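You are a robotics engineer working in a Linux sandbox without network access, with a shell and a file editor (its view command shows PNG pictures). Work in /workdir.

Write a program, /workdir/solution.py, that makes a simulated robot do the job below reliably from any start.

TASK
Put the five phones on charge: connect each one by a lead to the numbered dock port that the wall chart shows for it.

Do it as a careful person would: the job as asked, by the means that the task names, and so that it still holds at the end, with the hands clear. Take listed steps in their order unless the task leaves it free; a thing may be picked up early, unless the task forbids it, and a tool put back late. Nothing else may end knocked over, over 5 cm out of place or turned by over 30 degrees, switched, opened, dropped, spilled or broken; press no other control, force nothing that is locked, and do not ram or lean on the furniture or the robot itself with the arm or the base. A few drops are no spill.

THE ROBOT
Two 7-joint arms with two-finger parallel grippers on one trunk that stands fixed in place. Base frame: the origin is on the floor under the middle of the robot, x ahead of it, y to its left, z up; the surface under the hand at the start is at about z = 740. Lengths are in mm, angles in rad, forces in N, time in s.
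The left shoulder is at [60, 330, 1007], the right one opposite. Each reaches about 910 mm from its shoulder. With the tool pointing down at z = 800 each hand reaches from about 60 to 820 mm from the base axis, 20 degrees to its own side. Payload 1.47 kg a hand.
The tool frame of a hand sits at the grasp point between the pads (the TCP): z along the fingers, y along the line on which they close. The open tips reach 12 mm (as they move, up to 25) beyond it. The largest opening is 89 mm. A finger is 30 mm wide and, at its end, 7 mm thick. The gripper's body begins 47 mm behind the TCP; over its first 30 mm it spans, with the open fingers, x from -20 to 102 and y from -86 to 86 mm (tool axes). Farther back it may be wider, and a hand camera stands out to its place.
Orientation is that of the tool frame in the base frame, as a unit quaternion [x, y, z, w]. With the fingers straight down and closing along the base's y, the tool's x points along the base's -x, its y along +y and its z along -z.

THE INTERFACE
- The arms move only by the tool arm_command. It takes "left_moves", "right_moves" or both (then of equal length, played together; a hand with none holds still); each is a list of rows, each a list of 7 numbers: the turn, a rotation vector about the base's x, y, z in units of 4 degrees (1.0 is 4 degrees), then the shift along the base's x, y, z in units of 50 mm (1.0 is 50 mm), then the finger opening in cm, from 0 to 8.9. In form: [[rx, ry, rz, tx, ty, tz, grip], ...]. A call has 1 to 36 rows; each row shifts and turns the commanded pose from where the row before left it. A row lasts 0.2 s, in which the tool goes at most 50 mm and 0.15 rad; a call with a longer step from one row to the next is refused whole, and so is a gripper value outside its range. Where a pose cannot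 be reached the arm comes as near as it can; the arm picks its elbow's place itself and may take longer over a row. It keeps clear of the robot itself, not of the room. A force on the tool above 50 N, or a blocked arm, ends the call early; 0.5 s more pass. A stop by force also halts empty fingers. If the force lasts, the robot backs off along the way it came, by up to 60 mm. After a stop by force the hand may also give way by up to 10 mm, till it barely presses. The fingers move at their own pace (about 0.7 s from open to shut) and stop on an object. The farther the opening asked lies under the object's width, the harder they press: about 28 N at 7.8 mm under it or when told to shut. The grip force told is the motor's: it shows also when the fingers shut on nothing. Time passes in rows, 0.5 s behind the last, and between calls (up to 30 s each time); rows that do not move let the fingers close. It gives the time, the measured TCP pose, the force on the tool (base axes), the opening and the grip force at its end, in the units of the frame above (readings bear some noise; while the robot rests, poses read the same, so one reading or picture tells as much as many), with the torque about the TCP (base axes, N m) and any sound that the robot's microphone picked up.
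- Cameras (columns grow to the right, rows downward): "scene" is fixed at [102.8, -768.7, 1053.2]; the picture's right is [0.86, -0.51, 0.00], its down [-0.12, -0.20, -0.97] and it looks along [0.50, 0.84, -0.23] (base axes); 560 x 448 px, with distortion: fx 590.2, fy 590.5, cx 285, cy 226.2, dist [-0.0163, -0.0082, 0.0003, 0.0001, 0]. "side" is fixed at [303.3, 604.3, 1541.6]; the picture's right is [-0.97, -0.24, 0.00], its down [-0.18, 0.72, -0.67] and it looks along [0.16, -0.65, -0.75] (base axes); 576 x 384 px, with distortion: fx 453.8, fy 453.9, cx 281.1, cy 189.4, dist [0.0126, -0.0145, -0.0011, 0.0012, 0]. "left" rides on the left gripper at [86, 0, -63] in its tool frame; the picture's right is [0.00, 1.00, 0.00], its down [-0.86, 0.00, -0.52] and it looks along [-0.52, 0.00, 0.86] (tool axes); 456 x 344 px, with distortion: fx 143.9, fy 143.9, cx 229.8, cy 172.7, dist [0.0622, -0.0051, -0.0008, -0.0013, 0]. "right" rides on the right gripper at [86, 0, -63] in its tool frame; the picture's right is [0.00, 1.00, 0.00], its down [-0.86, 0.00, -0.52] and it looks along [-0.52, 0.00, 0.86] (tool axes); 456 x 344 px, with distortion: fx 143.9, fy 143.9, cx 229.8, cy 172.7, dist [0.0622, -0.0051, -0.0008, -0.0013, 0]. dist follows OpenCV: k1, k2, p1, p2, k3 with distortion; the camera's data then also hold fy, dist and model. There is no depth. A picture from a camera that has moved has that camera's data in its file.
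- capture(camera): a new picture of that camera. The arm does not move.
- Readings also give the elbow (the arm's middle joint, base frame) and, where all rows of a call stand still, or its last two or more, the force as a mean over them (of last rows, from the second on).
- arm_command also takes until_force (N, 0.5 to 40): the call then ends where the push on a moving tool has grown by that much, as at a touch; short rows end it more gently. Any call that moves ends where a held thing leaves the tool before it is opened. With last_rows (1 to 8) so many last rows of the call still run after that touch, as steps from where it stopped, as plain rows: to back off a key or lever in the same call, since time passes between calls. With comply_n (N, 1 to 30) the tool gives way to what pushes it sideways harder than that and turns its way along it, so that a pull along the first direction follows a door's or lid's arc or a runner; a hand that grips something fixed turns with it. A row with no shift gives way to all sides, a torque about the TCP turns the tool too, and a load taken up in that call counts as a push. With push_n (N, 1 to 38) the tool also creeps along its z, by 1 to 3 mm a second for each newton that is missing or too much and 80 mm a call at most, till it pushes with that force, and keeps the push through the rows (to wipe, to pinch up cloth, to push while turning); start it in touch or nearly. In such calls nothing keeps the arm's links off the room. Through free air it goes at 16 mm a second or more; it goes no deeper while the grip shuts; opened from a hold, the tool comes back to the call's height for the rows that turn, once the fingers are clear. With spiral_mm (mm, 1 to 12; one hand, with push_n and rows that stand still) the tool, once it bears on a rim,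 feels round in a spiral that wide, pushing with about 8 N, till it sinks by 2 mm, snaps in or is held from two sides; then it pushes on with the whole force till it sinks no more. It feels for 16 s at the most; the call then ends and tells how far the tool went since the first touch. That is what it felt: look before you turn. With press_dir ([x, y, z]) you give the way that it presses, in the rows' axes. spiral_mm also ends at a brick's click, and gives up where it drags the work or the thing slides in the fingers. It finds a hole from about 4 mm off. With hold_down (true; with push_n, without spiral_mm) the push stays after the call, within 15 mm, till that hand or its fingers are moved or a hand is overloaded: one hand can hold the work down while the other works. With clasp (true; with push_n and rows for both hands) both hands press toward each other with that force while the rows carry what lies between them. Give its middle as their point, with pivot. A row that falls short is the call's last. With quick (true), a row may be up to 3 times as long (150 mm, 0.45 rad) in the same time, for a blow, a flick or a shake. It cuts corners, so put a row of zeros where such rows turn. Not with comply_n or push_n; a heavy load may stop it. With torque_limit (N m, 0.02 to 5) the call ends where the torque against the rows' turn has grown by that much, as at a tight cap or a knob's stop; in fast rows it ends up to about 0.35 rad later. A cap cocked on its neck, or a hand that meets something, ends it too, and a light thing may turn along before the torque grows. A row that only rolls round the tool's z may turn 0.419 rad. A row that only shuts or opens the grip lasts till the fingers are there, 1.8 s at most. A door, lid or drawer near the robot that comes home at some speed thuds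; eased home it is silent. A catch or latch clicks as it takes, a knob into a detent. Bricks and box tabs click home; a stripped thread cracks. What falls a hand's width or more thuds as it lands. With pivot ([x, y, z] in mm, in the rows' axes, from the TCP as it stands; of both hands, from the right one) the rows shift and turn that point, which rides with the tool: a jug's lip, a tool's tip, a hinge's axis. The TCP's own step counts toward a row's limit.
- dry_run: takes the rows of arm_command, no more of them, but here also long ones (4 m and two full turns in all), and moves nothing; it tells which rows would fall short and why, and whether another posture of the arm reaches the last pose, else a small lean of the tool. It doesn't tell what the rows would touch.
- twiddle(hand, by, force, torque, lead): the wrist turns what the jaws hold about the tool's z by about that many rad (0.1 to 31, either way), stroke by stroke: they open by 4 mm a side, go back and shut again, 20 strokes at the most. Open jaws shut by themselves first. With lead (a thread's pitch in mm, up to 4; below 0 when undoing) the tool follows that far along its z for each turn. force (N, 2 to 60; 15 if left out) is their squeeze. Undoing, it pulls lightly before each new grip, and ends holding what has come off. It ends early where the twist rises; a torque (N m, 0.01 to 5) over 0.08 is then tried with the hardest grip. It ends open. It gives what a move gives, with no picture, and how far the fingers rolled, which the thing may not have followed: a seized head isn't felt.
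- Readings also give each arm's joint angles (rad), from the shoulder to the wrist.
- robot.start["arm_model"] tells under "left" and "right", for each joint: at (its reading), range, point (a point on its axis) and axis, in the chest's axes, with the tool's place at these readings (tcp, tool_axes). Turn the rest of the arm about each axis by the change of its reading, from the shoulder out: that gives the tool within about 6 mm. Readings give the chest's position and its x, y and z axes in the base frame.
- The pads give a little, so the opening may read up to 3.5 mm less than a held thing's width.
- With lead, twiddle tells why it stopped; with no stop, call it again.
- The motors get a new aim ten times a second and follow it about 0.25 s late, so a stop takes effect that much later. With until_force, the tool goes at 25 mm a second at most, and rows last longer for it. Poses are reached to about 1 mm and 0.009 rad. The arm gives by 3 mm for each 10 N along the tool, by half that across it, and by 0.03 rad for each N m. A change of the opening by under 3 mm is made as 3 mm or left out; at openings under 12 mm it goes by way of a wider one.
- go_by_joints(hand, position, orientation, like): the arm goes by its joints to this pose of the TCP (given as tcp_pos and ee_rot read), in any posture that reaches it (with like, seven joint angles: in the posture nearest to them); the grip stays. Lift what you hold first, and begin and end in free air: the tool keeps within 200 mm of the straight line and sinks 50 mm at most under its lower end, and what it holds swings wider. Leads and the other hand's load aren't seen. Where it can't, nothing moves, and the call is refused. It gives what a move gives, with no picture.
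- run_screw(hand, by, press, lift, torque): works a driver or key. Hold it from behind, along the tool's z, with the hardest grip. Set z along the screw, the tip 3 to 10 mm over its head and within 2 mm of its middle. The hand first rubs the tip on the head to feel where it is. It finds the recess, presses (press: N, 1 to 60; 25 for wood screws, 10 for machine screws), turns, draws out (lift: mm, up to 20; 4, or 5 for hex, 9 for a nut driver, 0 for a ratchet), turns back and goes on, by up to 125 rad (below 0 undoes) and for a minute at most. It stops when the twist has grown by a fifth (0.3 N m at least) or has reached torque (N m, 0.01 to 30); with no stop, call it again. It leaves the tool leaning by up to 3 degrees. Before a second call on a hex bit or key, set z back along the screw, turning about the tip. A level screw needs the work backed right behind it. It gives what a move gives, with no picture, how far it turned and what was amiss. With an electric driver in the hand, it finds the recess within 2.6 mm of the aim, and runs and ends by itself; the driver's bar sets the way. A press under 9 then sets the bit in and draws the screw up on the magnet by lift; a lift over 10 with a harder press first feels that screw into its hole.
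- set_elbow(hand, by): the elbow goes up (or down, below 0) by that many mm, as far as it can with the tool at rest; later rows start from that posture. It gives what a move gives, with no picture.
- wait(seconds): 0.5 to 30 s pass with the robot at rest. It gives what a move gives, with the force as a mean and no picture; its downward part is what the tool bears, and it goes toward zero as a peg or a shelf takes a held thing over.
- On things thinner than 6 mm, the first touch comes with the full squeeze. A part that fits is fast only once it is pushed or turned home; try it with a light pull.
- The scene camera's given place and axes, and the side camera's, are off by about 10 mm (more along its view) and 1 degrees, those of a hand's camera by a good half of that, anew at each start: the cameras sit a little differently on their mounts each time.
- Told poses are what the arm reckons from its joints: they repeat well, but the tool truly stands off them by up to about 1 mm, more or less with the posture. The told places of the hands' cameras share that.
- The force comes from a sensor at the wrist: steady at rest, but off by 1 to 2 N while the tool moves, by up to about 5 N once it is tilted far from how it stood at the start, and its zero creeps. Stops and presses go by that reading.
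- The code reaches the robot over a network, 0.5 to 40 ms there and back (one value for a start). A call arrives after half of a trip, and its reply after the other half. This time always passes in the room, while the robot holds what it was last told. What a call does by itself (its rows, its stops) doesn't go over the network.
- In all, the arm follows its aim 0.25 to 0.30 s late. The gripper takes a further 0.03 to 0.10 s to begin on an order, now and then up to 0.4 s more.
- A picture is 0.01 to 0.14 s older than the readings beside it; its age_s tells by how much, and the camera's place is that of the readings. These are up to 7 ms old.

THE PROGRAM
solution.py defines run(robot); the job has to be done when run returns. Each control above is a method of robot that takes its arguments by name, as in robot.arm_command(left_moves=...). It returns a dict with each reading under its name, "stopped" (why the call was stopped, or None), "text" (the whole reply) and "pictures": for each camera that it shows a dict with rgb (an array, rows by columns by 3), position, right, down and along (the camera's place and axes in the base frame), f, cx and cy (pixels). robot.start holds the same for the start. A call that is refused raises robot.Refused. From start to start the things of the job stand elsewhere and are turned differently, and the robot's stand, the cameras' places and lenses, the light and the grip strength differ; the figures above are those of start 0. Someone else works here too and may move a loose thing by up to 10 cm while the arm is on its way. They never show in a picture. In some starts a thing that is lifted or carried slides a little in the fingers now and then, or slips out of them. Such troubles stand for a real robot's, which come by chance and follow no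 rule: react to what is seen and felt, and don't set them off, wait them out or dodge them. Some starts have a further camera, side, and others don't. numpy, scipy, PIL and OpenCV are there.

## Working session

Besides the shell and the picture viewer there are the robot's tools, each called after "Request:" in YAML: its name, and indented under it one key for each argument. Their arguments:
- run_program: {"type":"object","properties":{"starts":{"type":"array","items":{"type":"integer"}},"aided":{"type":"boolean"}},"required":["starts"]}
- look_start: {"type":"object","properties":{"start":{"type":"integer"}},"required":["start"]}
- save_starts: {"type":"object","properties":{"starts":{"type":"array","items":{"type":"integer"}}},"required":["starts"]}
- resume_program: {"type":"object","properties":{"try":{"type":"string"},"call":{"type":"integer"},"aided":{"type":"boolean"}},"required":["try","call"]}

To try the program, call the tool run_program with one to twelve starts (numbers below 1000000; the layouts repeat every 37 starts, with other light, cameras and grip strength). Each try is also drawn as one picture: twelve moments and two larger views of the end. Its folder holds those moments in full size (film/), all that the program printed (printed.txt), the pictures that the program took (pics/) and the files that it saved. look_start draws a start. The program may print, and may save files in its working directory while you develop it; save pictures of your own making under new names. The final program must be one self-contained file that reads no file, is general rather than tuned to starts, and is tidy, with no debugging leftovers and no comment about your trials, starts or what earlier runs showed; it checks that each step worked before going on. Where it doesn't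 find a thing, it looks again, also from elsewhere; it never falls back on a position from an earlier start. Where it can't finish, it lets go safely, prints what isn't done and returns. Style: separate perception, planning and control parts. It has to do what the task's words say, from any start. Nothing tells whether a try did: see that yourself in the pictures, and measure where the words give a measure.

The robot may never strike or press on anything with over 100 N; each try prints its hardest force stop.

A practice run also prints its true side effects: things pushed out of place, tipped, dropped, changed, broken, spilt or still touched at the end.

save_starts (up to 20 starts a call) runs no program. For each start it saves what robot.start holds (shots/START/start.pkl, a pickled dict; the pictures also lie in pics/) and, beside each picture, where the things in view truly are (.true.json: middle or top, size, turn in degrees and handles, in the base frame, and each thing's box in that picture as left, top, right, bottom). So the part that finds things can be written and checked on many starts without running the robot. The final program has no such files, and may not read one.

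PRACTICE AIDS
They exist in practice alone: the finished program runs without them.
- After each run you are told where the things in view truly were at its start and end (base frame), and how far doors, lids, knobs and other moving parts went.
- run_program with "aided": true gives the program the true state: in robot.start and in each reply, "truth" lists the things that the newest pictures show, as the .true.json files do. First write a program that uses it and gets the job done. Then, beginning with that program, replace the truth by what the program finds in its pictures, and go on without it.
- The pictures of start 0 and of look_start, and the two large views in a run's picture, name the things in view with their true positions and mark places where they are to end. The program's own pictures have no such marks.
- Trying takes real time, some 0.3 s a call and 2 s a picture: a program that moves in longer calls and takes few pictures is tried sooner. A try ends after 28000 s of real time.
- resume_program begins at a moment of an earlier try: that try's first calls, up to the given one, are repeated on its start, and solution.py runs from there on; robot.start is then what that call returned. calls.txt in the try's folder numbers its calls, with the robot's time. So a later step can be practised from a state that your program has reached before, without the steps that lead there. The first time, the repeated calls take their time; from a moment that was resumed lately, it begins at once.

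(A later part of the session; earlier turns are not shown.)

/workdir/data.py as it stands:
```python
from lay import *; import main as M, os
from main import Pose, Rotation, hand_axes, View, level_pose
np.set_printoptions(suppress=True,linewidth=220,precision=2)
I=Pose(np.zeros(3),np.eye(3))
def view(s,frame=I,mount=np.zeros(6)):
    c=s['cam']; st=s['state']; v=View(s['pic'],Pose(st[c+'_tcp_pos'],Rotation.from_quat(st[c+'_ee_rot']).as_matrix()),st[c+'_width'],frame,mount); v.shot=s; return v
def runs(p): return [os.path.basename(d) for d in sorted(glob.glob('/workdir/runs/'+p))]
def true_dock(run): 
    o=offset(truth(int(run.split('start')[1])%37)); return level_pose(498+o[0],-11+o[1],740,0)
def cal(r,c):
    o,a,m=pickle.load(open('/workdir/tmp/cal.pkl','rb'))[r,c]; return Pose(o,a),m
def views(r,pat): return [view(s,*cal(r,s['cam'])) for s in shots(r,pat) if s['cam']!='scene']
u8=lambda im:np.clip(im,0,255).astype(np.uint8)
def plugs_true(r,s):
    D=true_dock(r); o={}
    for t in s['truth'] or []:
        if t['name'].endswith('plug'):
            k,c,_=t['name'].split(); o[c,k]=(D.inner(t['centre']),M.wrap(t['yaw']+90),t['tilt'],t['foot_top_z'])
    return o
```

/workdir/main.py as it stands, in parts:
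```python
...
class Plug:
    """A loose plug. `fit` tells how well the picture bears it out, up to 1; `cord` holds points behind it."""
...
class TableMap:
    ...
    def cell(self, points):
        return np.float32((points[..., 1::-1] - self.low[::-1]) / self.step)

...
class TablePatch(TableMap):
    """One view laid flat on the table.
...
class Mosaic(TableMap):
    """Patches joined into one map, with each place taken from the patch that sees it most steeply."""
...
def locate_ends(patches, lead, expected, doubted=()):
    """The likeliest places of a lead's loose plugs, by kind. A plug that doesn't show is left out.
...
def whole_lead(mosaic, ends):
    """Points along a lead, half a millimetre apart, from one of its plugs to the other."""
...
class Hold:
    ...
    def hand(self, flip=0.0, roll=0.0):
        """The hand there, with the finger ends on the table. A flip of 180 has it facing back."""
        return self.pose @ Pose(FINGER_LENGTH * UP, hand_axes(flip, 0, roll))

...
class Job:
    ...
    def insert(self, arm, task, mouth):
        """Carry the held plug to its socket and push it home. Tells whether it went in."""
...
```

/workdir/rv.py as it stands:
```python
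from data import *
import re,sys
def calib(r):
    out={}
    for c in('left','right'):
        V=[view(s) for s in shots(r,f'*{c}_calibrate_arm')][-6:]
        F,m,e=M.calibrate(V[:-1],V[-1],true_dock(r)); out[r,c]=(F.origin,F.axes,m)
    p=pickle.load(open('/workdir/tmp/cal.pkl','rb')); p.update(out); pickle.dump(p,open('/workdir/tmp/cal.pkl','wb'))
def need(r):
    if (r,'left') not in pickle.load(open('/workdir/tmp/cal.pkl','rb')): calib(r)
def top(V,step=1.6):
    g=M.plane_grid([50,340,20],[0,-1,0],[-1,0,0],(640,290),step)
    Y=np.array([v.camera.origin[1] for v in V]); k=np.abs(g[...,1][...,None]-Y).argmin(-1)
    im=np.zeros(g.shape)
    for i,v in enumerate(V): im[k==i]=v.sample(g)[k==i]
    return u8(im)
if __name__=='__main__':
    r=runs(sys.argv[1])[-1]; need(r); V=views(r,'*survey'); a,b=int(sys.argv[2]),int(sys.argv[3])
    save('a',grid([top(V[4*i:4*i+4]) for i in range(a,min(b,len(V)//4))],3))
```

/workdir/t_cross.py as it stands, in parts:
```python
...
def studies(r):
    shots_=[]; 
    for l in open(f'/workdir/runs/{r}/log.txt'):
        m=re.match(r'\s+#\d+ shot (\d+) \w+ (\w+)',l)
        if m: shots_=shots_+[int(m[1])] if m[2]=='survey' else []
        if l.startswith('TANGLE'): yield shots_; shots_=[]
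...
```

View /workdir/tmp/a.png

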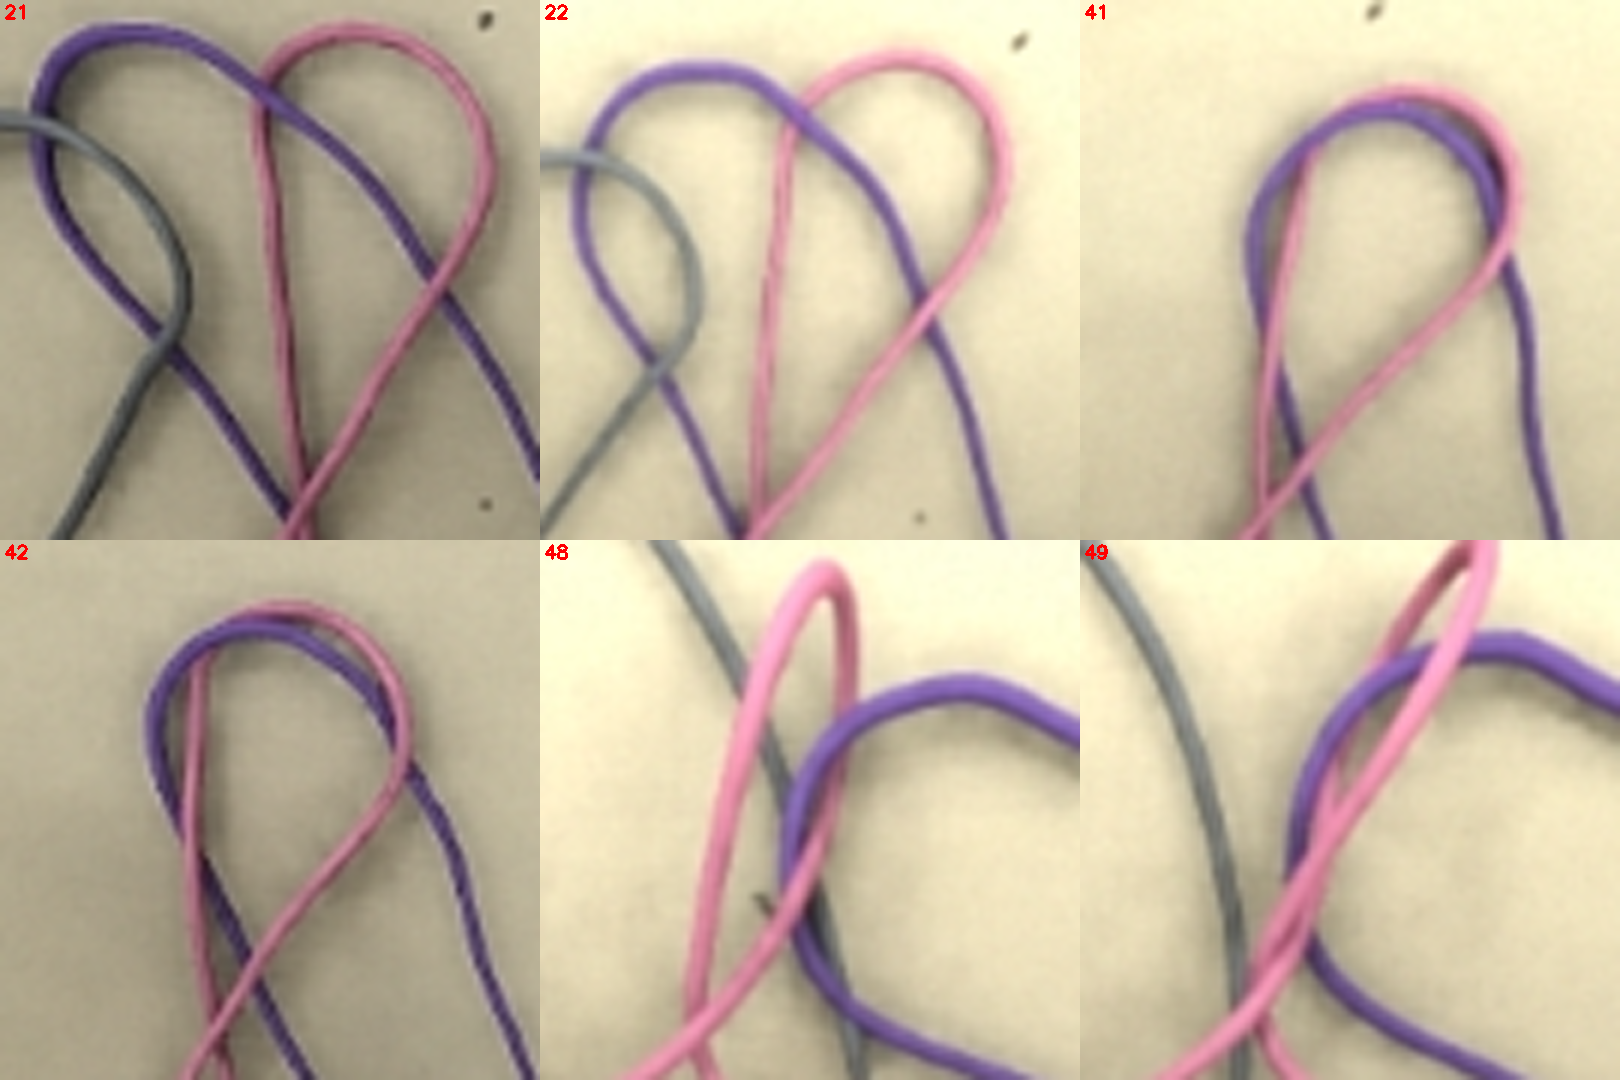

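```bash
cd /workdir && cat t_cross.py; echo ------; cat t_comb.py; echo ------; cat dev/dbg.py; echo -----; cat dev/wrap.py; echo ----; cat dev/roll.py
```

```text
from rv import *
# crossings of each study_tangle survey (the shots just before each TANGLE line)
def studies(r):
    shots_=[]; 
    for l in open(f'/workdir/runs/{r}/log.txt'):
        m=re.match(r'\s+#\d+ shot (\d+) \w+ (\w+)',l)
        if m: shots_=shots_+[int(m[1])] if m[2]=='survey' else []
        if l.startswith('TANGLE'): yield shots_; shots_=[]
def read(r,ns):
    f=f'/workdir/tmp/study_{r}_{ns[0]}.pkl'
    if os.path.exists(f): return pickle.load(open(f,'rb'))
    V=[views(r,f'{n:03d}_*')[0] for n in ns]
    P=[M.TablePatch(v,(-280,v.hand.origin[1]-150),(0,v.hand.origin[1]+150),.8) for v in V]
    T={}
    for v in V: T.update(plugs_true(r,v.shot))
    mos=M.Mosaic(P); out={}
    for l in M.LEADS:
        exp={k:M.Plug(l,k,T[l.name,k.name][0]*[1,1,0],0) for k in (M.WIDE,l.phone_plug)}
        e=M.locate_ends(P[:-4],l,exp)
        if len(e)==2: line=M.whole_lead(mos,[e[M.WIDE],e[l.phone_plug]]); out[l.name]=(line,mos.sample(mos.colour,line[None])[0])
    res=(out,u8(mos.colour*150),mos.low,mos.step); pickle.dump(res,open(f,'wb')); return res
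def cross(A,B):
    (first,c1),(second,c2)=A,B
    def sides(line, points):
        along, offset = np.diff(line, axis=0)[:, None], points - line[:-1, None]
        return np.sign(along[..., 0] * offset[..., 1] - along[..., 1] * offset[..., 0])
    def least_kept(colour, other_colour, index):
        own, foreign = np.median(colour, axis=0), np.median(other_colour, axis=0)
        return ((colour[max(index - 12, 0):index + 13] - foreign) @ (own - foreign)).min() / np.sum((own - foreign) ** 2)
    turns = np.diff(sides(first, second), axis=1) / 2
    return [(i/2,j/2,(least_kept(c1,c2,i)-least_kept(c2,c1,j))/.4) for i,j in np.argwhere(turns*np.diff(sides(second,first),axis=1).T)]
if __name__=='__main__':
  from itertools import combinations
  for r in [x for p in sys.argv[1:] for x in runs(p)]:
    need(r)
    for k,ns in enumerate(list(studies(r))[:2]):
        L=read(r,ns)[0]; s=''
        for a,b in combinations(L,2):
            c=cross(L[a],L[b])
            if c: s+=f' | {a[:2]}{len(L[a][0])//2}-{b[:2]}{len(L[b][0])//2} '+' '.join(f'({i:.0f},{j:.0f}:{o:+.1f})' for i,j,o in c)
        if s: print(int(r.split('start')[1])%37,r[:3],ns[0],s)
------
from t_cross import *
# comb on the cached second studies
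for r in [x for p in sys.argv[1:] for x in runs(p)]:
    need(r)
    for ns in [n for n in studies(r) if n][1:]:
        f=f'/workdir/tmp/study_{r}_{ns[0]}.pkl'
        V=[views(r,f'{n:03d}_*')[0] for n in ns]
        P=[M.TablePatch(v,(-280,v.hand.origin[1]-150),(0,v.hand.origin[1]+150),.8) for v in V]
        T={}
        for v in V: T.update(plugs_true(r,v.shot))
        plugs=[]
        for l in M.LEADS:
            plugs+=M.locate_ends(P[:-4],l,{k:M.Plug(l,k,T[l.name,k.name][0]*[1,1,0],0) for k in (M.WIDE,l.phone_plug)}).values()
        C=M.find_crossings(P,plugs); tasks=[M.Task(p.lead,p.kind,None,'',0,plug=p) for p in plugs]
        n=lambda t:t.lead.name[:2]+t.kind.name[0].upper()
        print(r,ns[0],*[f"{c.upper.name[:2]}/{c.lower.name[:2]}:{c.depth[c.upper,M.WIDE]:.0f},{c.depth[c.lower,M.WIDE]:.0f}"+'?'*int(c.sure<.8) for c in C],'=>',[[n(u)+'/'+n(l) for u,l in s] for s in M.hooked_pairs(tasks,C).values()])
------

np.set_printoptions(suppress=True, linewidth=200, precision=1)
import sys as _s
def _true(arm, task):
    t = arm.robot.truth.get(f'{task.kind.name} {task.lead.name} plug')
    return t and (arm.frame.inner(t['centre']), float(wrap(t['yaw'] + 90)), t['tilt'], t['foot_top_z'])
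def _hook(owner, name, before=None, after=None):
    f = owner[name] if isinstance(owner, dict) else getattr(owner, name)
    def g(*a, **k):
        fr = _s._getframe(1)
        if before: before(fr, *a, **k)
        r = f(*a, **k)
        if after: after(fr, r, *a, **k)
        return r
    owner.__setitem__(name, g) if isinstance(owner, dict) else setattr(owner, name, g)
_G = globals(); _n = lambda t: t.lead.name[:2] + t.kind.name[0].upper(); _total = [0]; ABORT = 14
def _state(fr, job, task, place):
    arm = job.arms.left; out = []
    for t in job.tasks:
        tr = _true(arm, t); n = _n(t)
        if t.joined: continue
        if t.plug is None: out.append(f'{n} ?{tr and tr[0]}'); continue
        bad = tr and (np.linalg.norm(tr[0][:2] - t.plug.centre[:2]) > 5 or abs(wrap(tr[1] - t.plug.yaw)) > 12)
        out.append(f'{n} {t.plug.centre[0]:.0f},{t.plug.centre[1]:.0f},{t.plug.yaw:.0f}' + ''.join('<' + l.name[:2] for l in t.under) + (f' WRONG{tr[:2]}' if bad else ''))
    print('STATE', ' | '.join(out))
    if _total[0] >= ABORT: raise GiveUp('dev abort')
    print('TASK', task, place and place.centre)
_hook(Job, 'attempt', _state, lambda fr, r, *a: _total.__setitem__(0, _total[0] + (not r)))
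def _inspected(fr, patch, job, t):
    tr = _true(job.arms.left, t); p = t.plug
    print('INSPECT', patch is not None, p.centre[:2], round(p.yaw), 'EDGE' * p.on_edge, round(p.fit, 2), 'err', *((p.pose.inner(tr[0])[:2], round(wrap(tr[1] - p.yaw)), tr[3]) if tr else ()))
_hook(Job, 'inspect', None, _inspected)
def _gripped(fr, rest, job, arm, hold, flip=0.0):
    L = fr.f_locals
    head = ('RELAY', 'to', L['place'].centre, '' if hold.on_plug else f'CORD {hold.pose.origin}', 'FLIP' * int(flip > 0)) if fr.f_code.co_name == 'relay' else ('GRIP', L.get('task'))
    print(*head, 'rest', round(rest, 1), 'width', arm.width, 'crowding', round(hold.crowding), 'run', hold.pose.inner(hold.entry.pose.origin)[:2])
_hook(Job, 'grip', None, _gripped)
def _pre(fr, arm, mouth, kind):
    L = fr.f_locals
    if (L['dy'], L['dz']) == (0, 0):
        tr = _true(arm, L['task'])
def _pushed(fr, r, arm, mouth, kind):
    L = fr.f_locals
    if r != 'rim' or (L['dy'], L['dz']) == Job.AIMS[-1]: print('SEATED' if r == 'home' else 'PUSH ' + r, L['task'], (L['dy'], L['dz']), arm.pose.origin - L['mouth'].origin)
_hook(_G, 'push_home', None, _pushed)
_hook(Job, 'press_in', None, lambda fr, r, job, task, seen: print('PRESS', task, r, seen and (round(task.seated_place[0] - seen.centre[0], 1), seen.yaw)))
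_hook(_G, 'measure_joint', None, lambda fr, p, view, lead, kind, at: print('JOINT', lead.name, kind.name, *((at[:2] - p.centre[:2], p.yaw, round(p.fit, 2)) if p else ('unseen',))))
_hook(_G, 'search_dock', None, lambda fr, r, *a: print('dock', r[0].origin, round(r[1], 2)))
_hook(_G, 'calibrate', None, lambda fr, r, *a: print('cal', r[0].origin, r[1], round(r[2], 2)))
_hook(_G, 'match_chart', None, lambda fr, r, bays, c: print('chart', r, [(round(b.hue), round(b.socket_width, 1)) for b in bays]))
_hook(Job, 'study_tangle', None, lambda fr, r, *a: print('TANGLE', *[f"{c.upper.name[:2]}/{c.lower.name[:2]}:{c.depth[c.upper, WIDE]:.0f},{c.depth[c.lower, WIDE]:.0f}" + '?' * int(c.sure < 0.8) for c in r]))
_hook(Job, 'unhook', lambda fr, job, swaps: print('TANGLE comb', *[_n(u) + '/' + _n(l) for u, l in swaps]))
_hook(Job, 'swap', None, lambda fr, r, *a: print('SWAPPED' if r else 'SWAP FAILED'))
-----


# ---- development recorder
import sys as _sys, pickle as _pickle, traceback as _tb, time as _time
class _Rec:
    def __init__(s, robot):
        s.r = robot; s.start = robot.start; s.Refused = robot.Refused; s.n = 0; s.calls = 0; s.last = robot.start; s.tag = ''; s.truth = {}
        for t in robot.start.get('truth') or []: s.truth[t['name']] = t
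    def __getattr__(s, name):
        f = getattr(s.r, name)
        def call(**k):
            try: r = f(**k)
            except s.Refused as e:
                print('   REFUSED', name, str(e)[:300]); raise
            s.calls += 1
            for t in r.get('truth') or []: s.truth[t['name']] = t
            if name == 'capture':
                s.n += 1; c = k['camera']
                tag = s.tag or _sys._getframe(2).f_code.co_name
                _pickle.dump(dict(pic=r['pictures'][c], truth=r.get('truth'), state={a: b for a, b in s.last.items() if a not in ('pictures', 'text', 'truth')}, cam=c, tag=tag), open(f'shot_{s.n:03d}_{c}_{tag}.pkl', 'wb'))
                print(f'   #{s.calls} shot {s.n} {c} {tag}')
            elif name == 'dry_run': print('   dry', r['text'][:200])
            else:
                s.last = r; h = k.get('hand') or ('left' if 'left_moves' in k else 'right')
                R = Rotation.from_quat(r[h + '_ee_rot']).as_matrix() @ np.diag([-1., 1, -1])
                ex = [l for l in r['text'].split('\n') if l and not l.startswith(('left_', 'right_', 'chest', 'time_s', 'right joints', 'left joints', 'stops so far'))]
                ex = ['TOUCH' if 'changed by as much' in l else l for l in ex]
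                print(f"   #{s.calls} {name[:3]} {h[0]} t{r['time_s']:.0f}", r[h + '_tcp_pos'], Rotation.from_matrix(R).as_euler('ZYX', degrees=True).round(1).tolist(), 'F', r.get(h + '_mean force', r[h + '_contact_force']), 'w', r[h + '_width'], 'q', np.round(r[h + '_joint angles'], 1).tolist() if name != 'arm_command' else round(r[h + '_joint angles'][6], 1), ' | '.join(ex)[:160])
            return r
        return call
_run = globals().get('run')
def run(robot):
    _sys.stdout = open('log.txt', 'w', buffering=1); t0 = _time.time()
    try: (globals().get('dev_run') or _run)(_Rec(robot))
    except Exception: _tb.print_exc(file=_sys.stdout)
    print('REAL', round(_time.time() - t0), 'cpu', round(_time.process_time()))
----


def resumed(robot):
    import pickle, glob
    if 'arm_model' not in robot.start:
        print('no model'); robot.start = dict(robot.start, arm_model=pickle.load(open(sorted(glob.glob('/workdir/shots/*/start.pkl'))[0], 'rb'))['arm_model'])
    job = Job(robot)
    for arm in job.arms: arm.rise_to(120)
    dock = job.find_dock()
    for arm in job.arms:
        arm.work_in(dock); job.calibrate_arm(arm); dock = arm.frame
    job.bays = [Bay(None, 0, w) for w in (8.3, 8.3, 8.3, 8.3, 3.5)]; job.port_of = [1, 3, 0, 4, 2]
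    job.survey(*Job.SURVEY_ROWS[0]); job.survey(*Job.SURVEY_ROWS[2])
    T = {(l, k): job.arms.left.frame.inner(robot.truth[f'{k.name} {l.name} plug']['centre']) for l in LEADS for k in (WIDE, l.phone_plug)}
    fake = [Plug(l, l.phone_plug, T[l, l.phone_plug], 0.0) for l in LEADS]
    job.tasks = plan_tasks(job.bays, job.port_of, fake)
    for t in job.tasks:
        t.plug = None; t.joined = np.linalg.norm(T[t.lead, t.kind] - t.seated_place) < 5
    job.search()
    print([(str(t), t.joined) for t in job.tasks])
    return job


def dev_run(robot):
    job = resumed(robot)
    job.connect_all()
    job.finish()
```

```bash
cd /workdir && cat rv.py && cat > tmp/tr.py <<'E'
import sys; sys.path.insert(0,'/workdir')
from t_cross import *
def study(r,ns):
    f=f'/workdir/tmp/mos_{r}_{ns[0]}.pkl'
    if os.path.exists(f): return pickle.load(open(f,'rb'))
    V=[views(r,f'{n:03d}_*')[0] for n in ns]
    P=[M.TablePatch(v,(-280,v.hand.origin[1]-150),(0,v.hand.origin[1]+150),.8) for v in V]
    T={}
    for v in V: T.update(plugs_true(r,v.shot))
    plugs=[]
    for l in M.LEADS:
        plugs+=M.locate_ends(P[:-4],l,{k:M.Plug(l,k,T[l.name,k.name][0]*[1,1,0],0) for k in (M.WIDE,l.phone_plug)}).values()
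    mos=M.Mosaic(P); mos.traces={l.name:np.float16(t) for l,t in mos.traces.items()}; mos.colour=np.float16(mos.colour); mos.grid=None
    res=(mos.__dict__,[(p.lead.name,p.kind.name,p.centre,p.yaw,p.cord) for p in plugs]); pickle.dump(res,open(f,'wb')); return res
def load(r,ns):
    d,pl=study(r,ns); LD={l.name:l for l in M.LEADS}; KD={k.name:k for k in (M.WIDE,M.SLIM,M.ROUND)}
    mos=object.__new__(M.Mosaic); mos.__dict__.update(d); mos.traces={LD[n]:np.float32(t) for n,t in d['traces'].items()}; mos.colour=np.float32(mos.colour)
    return mos,[M.Plug(LD[a],KD[b],c,y,cord=cd) for a,b,c,y,cd in pl]
COL=dict(white=(0,200,255),black=(0,255,0),purple=(255,0,0),pink=(0,0,255),grey=(200,200,0))
def draw(mos,lines,z=2,txt=''):
    im=cv2.resize(np.uint8(np.clip(mos.colour[...,::-1]*150,0,255)),None,fx=z,fy=z,interpolation=cv2.INTER_CUBIC)
    for l,line in lines.items(): cv2.polylines(im,[np.int32((mos.cell(line)+.5)*z-.5+.5)],False,COL[l.name],1)
    cv2.putText(im,txt,(4,18),0,.6,(0,0,255),2)
    return im
def lines_of(mos,plugs):
    ends={l:sorted((p for p in plugs if p.lead is l),key=lambda p:p.kind is not M.WIDE) for l in M.LEADS}
    return {l:M.whole_lead(mos,e) for l,e in ends.items() if len(e)==2}
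if __name__=='__main__':
    tiles=[]
    for r in [x for p in sys.argv[1:] for x in runs(p)]:
        need(r)
        for ns in [n for n in studies(r) if n][:2]:
            mos,plugs=load(r,ns); im=draw(mos,lines_of(mos,plugs),2,f'{r} {ns[0]}')
            a,b=[int((y-mos.low[1])/mos.step*2) for y in (-180,180)]
            im=im[:,a:b].copy(); cv2.putText(im,f'{r} {ns[0]}',(4,18),0,.6,(0,0,255),2); tiles.append(im)
    cv2.imwrite('/workdir/tmp/a.png',np.vstack([np.hstack(tiles[i:i+2]) for i in range(0,len(tiles),2)]))
E
python tmp/tr.py 044_start328 042_start328; df -h /workdir | tail -1
```

```text
from data import *
import re,sys
def calib(r):
    out={}
    for c in('left','right'):
        V=[view(s) for s in shots(r,f'*{c}_calibrate_arm')][-6:]
        F,m,e=M.calibrate(V[:-1],V[-1],true_dock(r)); out[r,c]=(F.origin,F.axes,m)
    p=pickle.load(open('/workdir/tmp/cal.pkl','rb')); p.update(out); pickle.dump(p,open('/workdir/tmp/cal.pkl','wb'))
def need(r):
    if (r,'left') not in pickle.load(open('/workdir/tmp/cal.pkl','rb')): calib(r)
def top(V,step=1.6):
    g=M.plane_grid([50,340,20],[0,-1,0],[-1,0,0],(640,290),step)
    Y=np.array([v.camera.origin[1] for v in V]); k=np.abs(g[...,1][...,None]-Y).argmin(-1)
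    im=np.zeros(g.shape)
    for i,v in enumerate(V): im[k==i]=v.sample(g)[k==i]
    return u8(im)
if __name__=='__main__':
    r=runs(sys.argv[1])[-1]; need(r); V=views(r,'*survey'); a,b=int(sys.argv[2]),int(sys.argv[3])
    save('a',grid([top(V[4*i:4*i+4]) for i in range(a,min(b,len(V)//4))],3))
/dev/vda        252G   13G   70G  15% /
```

View /workdir/tmp/a.png

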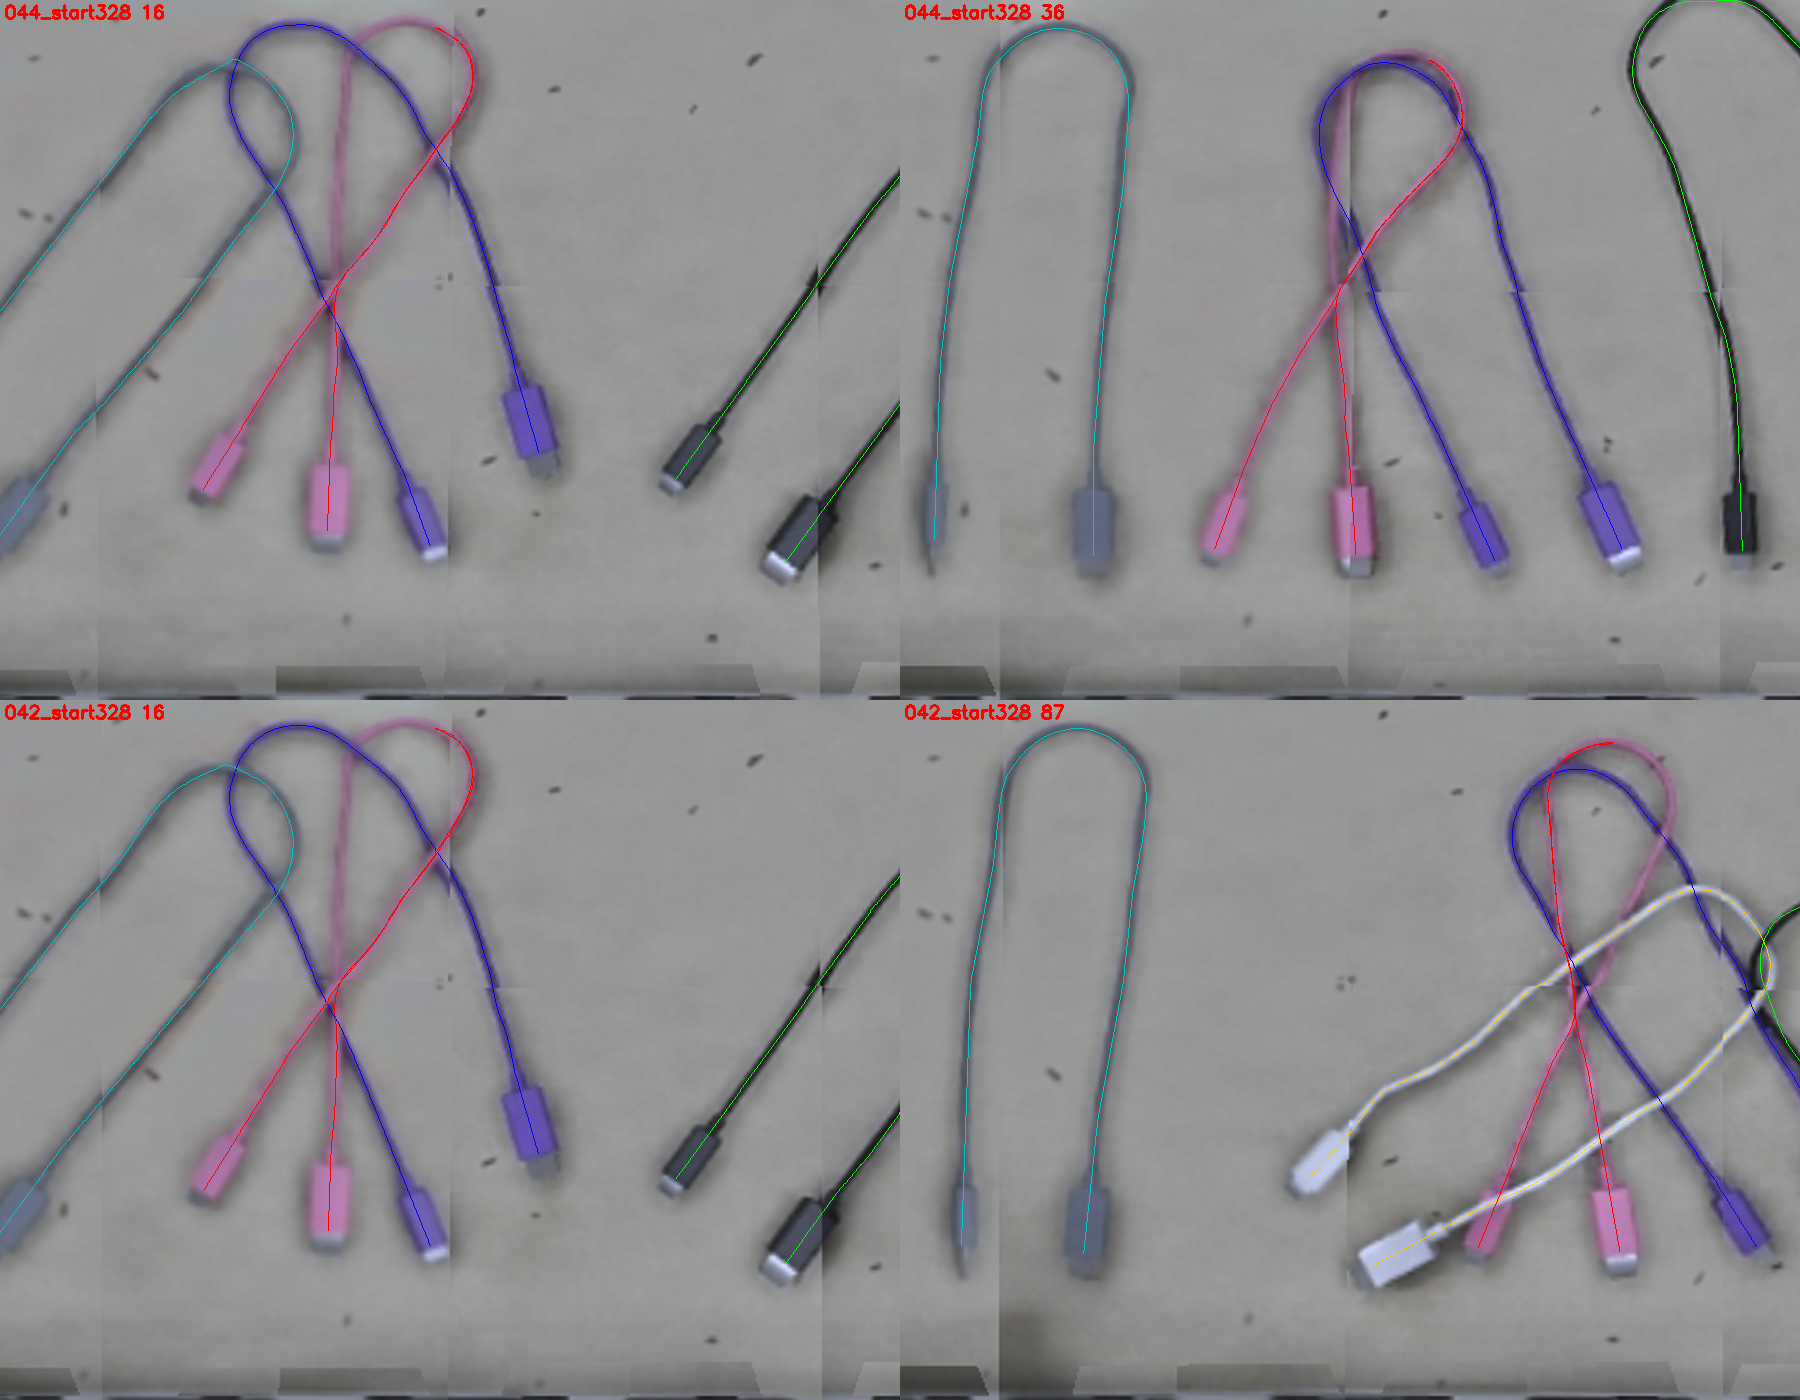

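```bash
cd /workdir && cat > tmp/st.py <<'E'
import glob,re,collections
H=collections.defaultdict(collections.Counter)
for f in sorted(glob.glob('runs/0[2-4]*/log.txt')):
    if f<'runs/026': continue
    L=[l for l in open(f) if not l.startswith('   #')]
    for i,l in enumerate(L):
        m=re.match(r"GRIP (\w+) lead's (\w+) plug .* rest (\S+) width (\S+)",l)
        if not m: continue
        out=[]
        for k in L[i+1:]:
            if k.startswith(('SEATED','PUSH')): out.append('S' if k[0]=='S' else k.split()[1][0])
            else: break
        H[m[2],round(float(m[4]),1)][''.join(out) or '-']+=1
for k in sorted(H): print(k,dict(H[k]))
E
python tmp/st.py; python sm.py '042_start328' | cut -c1-220 | head -50
```

```text
('round', 8.6) {'S': 2}
('round', 8.7) {'S': 10}
('round', 8.8) {'S': 16}
('round', 8.9) {'S': 5}
('round', 9.0) {'S': 2}
('round', 9.1) {'S': 9}
('round', 9.2) {'S': 11}
('round', 9.3) {'S': 3}
('slim', 10.8) {'-': 1}
('slim', 11.2) {'rjj': 1, 'j': 1}
('slim', 11.3) {'-': 12, 'jjj': 4, 'jrj': 1, 'S': 1}
('slim', 12.2) {'S': 18}
('slim', 12.3) {'S': 47}
('slim', 12.4) {'S': 79}
('slim', 12.5) {'S': 69}
('slim', 12.6) {'S': 13}
('slim', 12.7) {'S': 2}
('slim', 12.8) {'S': 6, '-': 1, 'r': 1, 'j': 1}
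('slim', 12.9) {'S': 2}
('slim', 13.0) {'S': 2}
('wide', 5.6) {'-': 1}
('wide', 6.0) {'-': 1}
('wide', 6.7) {'-': 1}
('wide', 8.9) {'-': 2}
('wide', 15.8) {'S': 20}
('wide', 15.9) {'S': 50, 'j': 2}
('wide', 16.0) {'S': 137, 'j': 1}
('wide', 16.1) {'S': 84}
('wide', 16.4) {'S': 1}
('wide', 17.1) {'-': 1}
('wide', 17.3) {'S': 1}
== 042_start328
S16
TANGLE pi/pu:164,127 pi/pu:286,128 pi/pu:360,340 pi/pu:85,348 gr/pu:238,239 gr/pu:178,292?
whW [-125 -94.7] #24 INSPECT False [-229.9 -230.7] -94 0.8 err [-544.7 151.7] 77 S25
 blw#29 bls#30 puw[-125 208]#31 pus#32
piW [-72 104] #33 I [-92 -42] -41 0.81 err [1 -1] -180 RELAY to [-72 104] rest 0.0 w 16.0 c 1 run [12 -0]
piS [-72 52] #34 #35 I [-125 -16] -64 0.84 err [0 -0] -180 RELAY to [-72 52] rest 0.0 w 12.4
grW [-72 -105.8] #36 I [-74 -174] -37 0.73 err [-0 -3] 0 RELAY to [-72 -105.8] rest 0.4 w 16.0
whW [-72 0] #37 INSPECT False [-231.1 -246.1] 84 0.84 err [563.1 -132.4] -99 S38
grR [-72 -156] #42 I [-104 -219] -38 0.6 err [-0 -3] 1 RELAY to [-72 -156] rest 0.3 w 8.8
whW [-72 0] #43 INSPECT False [-229.5 -35.2] -90 0.96 err [-335.3 188.9] 75 S44
whS [-72 -52] #48 I [-57 250] -13 0.89 RELAY to [-72 -52] rest 4.4 w 18.4 c 11 S49
 whs#53
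whW [-72 0] #54 #55 I [-48 288] 47 0.89 RELAY to [-72 0] rest 0.0 w 16.0 run [12 -0]
 bls[-62 276]#56 blw#57
puW [-98 208] #58 I [-95 192] 26 0.89 RELAY to [-88 188] rest -0.5 w 16.0 run [24 -0]
 bls#59 puw[-88 196]#60
puW [-98 208] #61 I [-85 195] 14 0.86 S62
whS [-72 -52] #66 INSPECT False [-231.7 -21.2] 92 1.0 err [12.3 -132.3] -131 S67
 whs#71 S72 blw#76 S77 bls#81 S82 blw#86 S87
TANGLE wh/bl:197,253? bl/wh:235,216 wh/pu:134,381 wh/pu:188,94 wh/pu:254,147 wh/pu:310,316 wh/pi:58,428 wh/pi:106,46 wh/pi:312,328 wh/pi:312,116 pu/pi:226,196 pu/pi:226,250 pi/pu:122,311 pi/pu:324,312
 grR#95 whS#96
whW #97 #98 I [-28 -1] -95 0.93 RELAY to [-62 16] CORD [-36 81] rest 0.1 w 2.9 S99
 whW#103
grW #104 I [-60 -99] 0 0.78 err [-1 -2.8] 0 GRIP rest -0.1 w 16.0 SEATED (0, 0) [6.9 0.7 0.3]
piS #105 I [-149 -27] -73 0.76 err [1 -1] -180 RELAY to [-165 -35.8] rest 2.5 w 12.4 c 49
piS #106 I [-160 -37] -57 0.84 err [0 -0] 179 GRIP rest 0.0 w 12.4 run [-18 0] SEATED (0, 0) [5.3 -1 0.6]
puW [-125 208] #107 #108 I [-79 163] 29 0.9 RELAY to [-115 160] rest 0.2 w 16.0 run [48 -0]
puS #109 #110 #111 I [-97 132] 77 0.88 GRIP rest 0.1 w 12.4 SEATED (0, 0) [7.1 -1.6 -0.6]
piW #112 #113 I [-28 130] 51 0.89 err [-0 -0.9] -179 RELAY to [-62 92] CORD [-51 101] rest 0.2 w 2.9 S114
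piW #118 I [-41 112] 44 0.88 err [0 -0] -180 GRIP rest 0.0 w 16.0 SEATED (-1.4, 0.7) [9 -1.6 -0.5]
puW #119 I [-104 175] 13 0.82 GRIP rest 0.1 w 16.0 run [-12 0] SEATED (0, 0) [6.4 -2.2 0.5]
blS #120 I [-191 136] 115 0.95 [739.0, 753.0] RELAY to [-72 276] rest -0.4 w 12.4 run [24]
blS #121 #122 I [-86 249] 65 0.88 [739.0, 754.0] GRIP rest -0.1 w 12.4 SEATED (0, 0) [9.8 -0.9 -0.4]
blW #123 #124 I [-162 111] 101 0.73 [740.0, 750.0] RELAY to [-72 328] rest -0.4 w 16.0 run [24]
blW #125 #126 I [-136 182.6] 53 0.9 [740.0, 751.0] GRIP rest -0.2 w 16.4 SEATED (0, 0) [10 -1 0] PRESS blS True (np.float64(-0.7), 8.0) PRESS whS True (np.float64(1.7), -8.0) PRESS whW True (np.float64(1.8), -6.0)
REAL 2639 cpu 140
```

```bash
cd /workdir && ls runs | sed 's/_start.*//' | sort | uniq -c | tail -25 | tr '\n' ' '; echo; for r in $(ls runs | grep -E '^0(2[6-9]|3|4)'); do if [ -f runs/$r/log.txt ]; then n=${r#*start}; echo -n "$((n%37)):${r%%_*}:$(grep -c TANGLE runs/$r/log.txt) "; fi; done | tr ' ' '\n' | sort -n | tr '\n' ' '
```

```text
      4 020       6 021       4 022       4 023      12 024      12 025       2 026      12 027      12 028      12 029      12 030       1 031       1 032       1 033       1 034       1 035       1 036      12 037      12 038       1 039       1 040       1 041      12 042       1 043       8 044 
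0:028:4 0:044:4 1:028:2 2:027:6 3:028:4 4:028:2 5:028:4 6:028:4 7:028:2 8:028:4 9:028:2 10:026:2 10:027:4 10:031:0 10:032:0 10:033:0 10:034:0 10:035:0 10:036:0 10:044:8 11:028:2 12:028:2 13:028:4 13:039:0 13:040:0 13:041:0 13:044:4 14:029:2 15:029:2 16:029:4 17:029:2 18:029:2 19:029:2 20:029:2 21:027:4 22:029:2 23:029:4 24:027:2 24:042:2 25:029:2 25:042:2 26:027:2 26:042:2 26:043:0 26:044:2 26:044:2 27:029:4 27:042:4 27:044:4 28:026:6 28:027:6 28:042:6 29:029:2 29:042:2 30:042:2 31:027:2 31:042:2 32:027:2 32:042:2 32:044:2 33:027:2 33:042:2 34:027:2 34:042:2 35:027:2 35:042:2 36:027:4 36:044:4 
```

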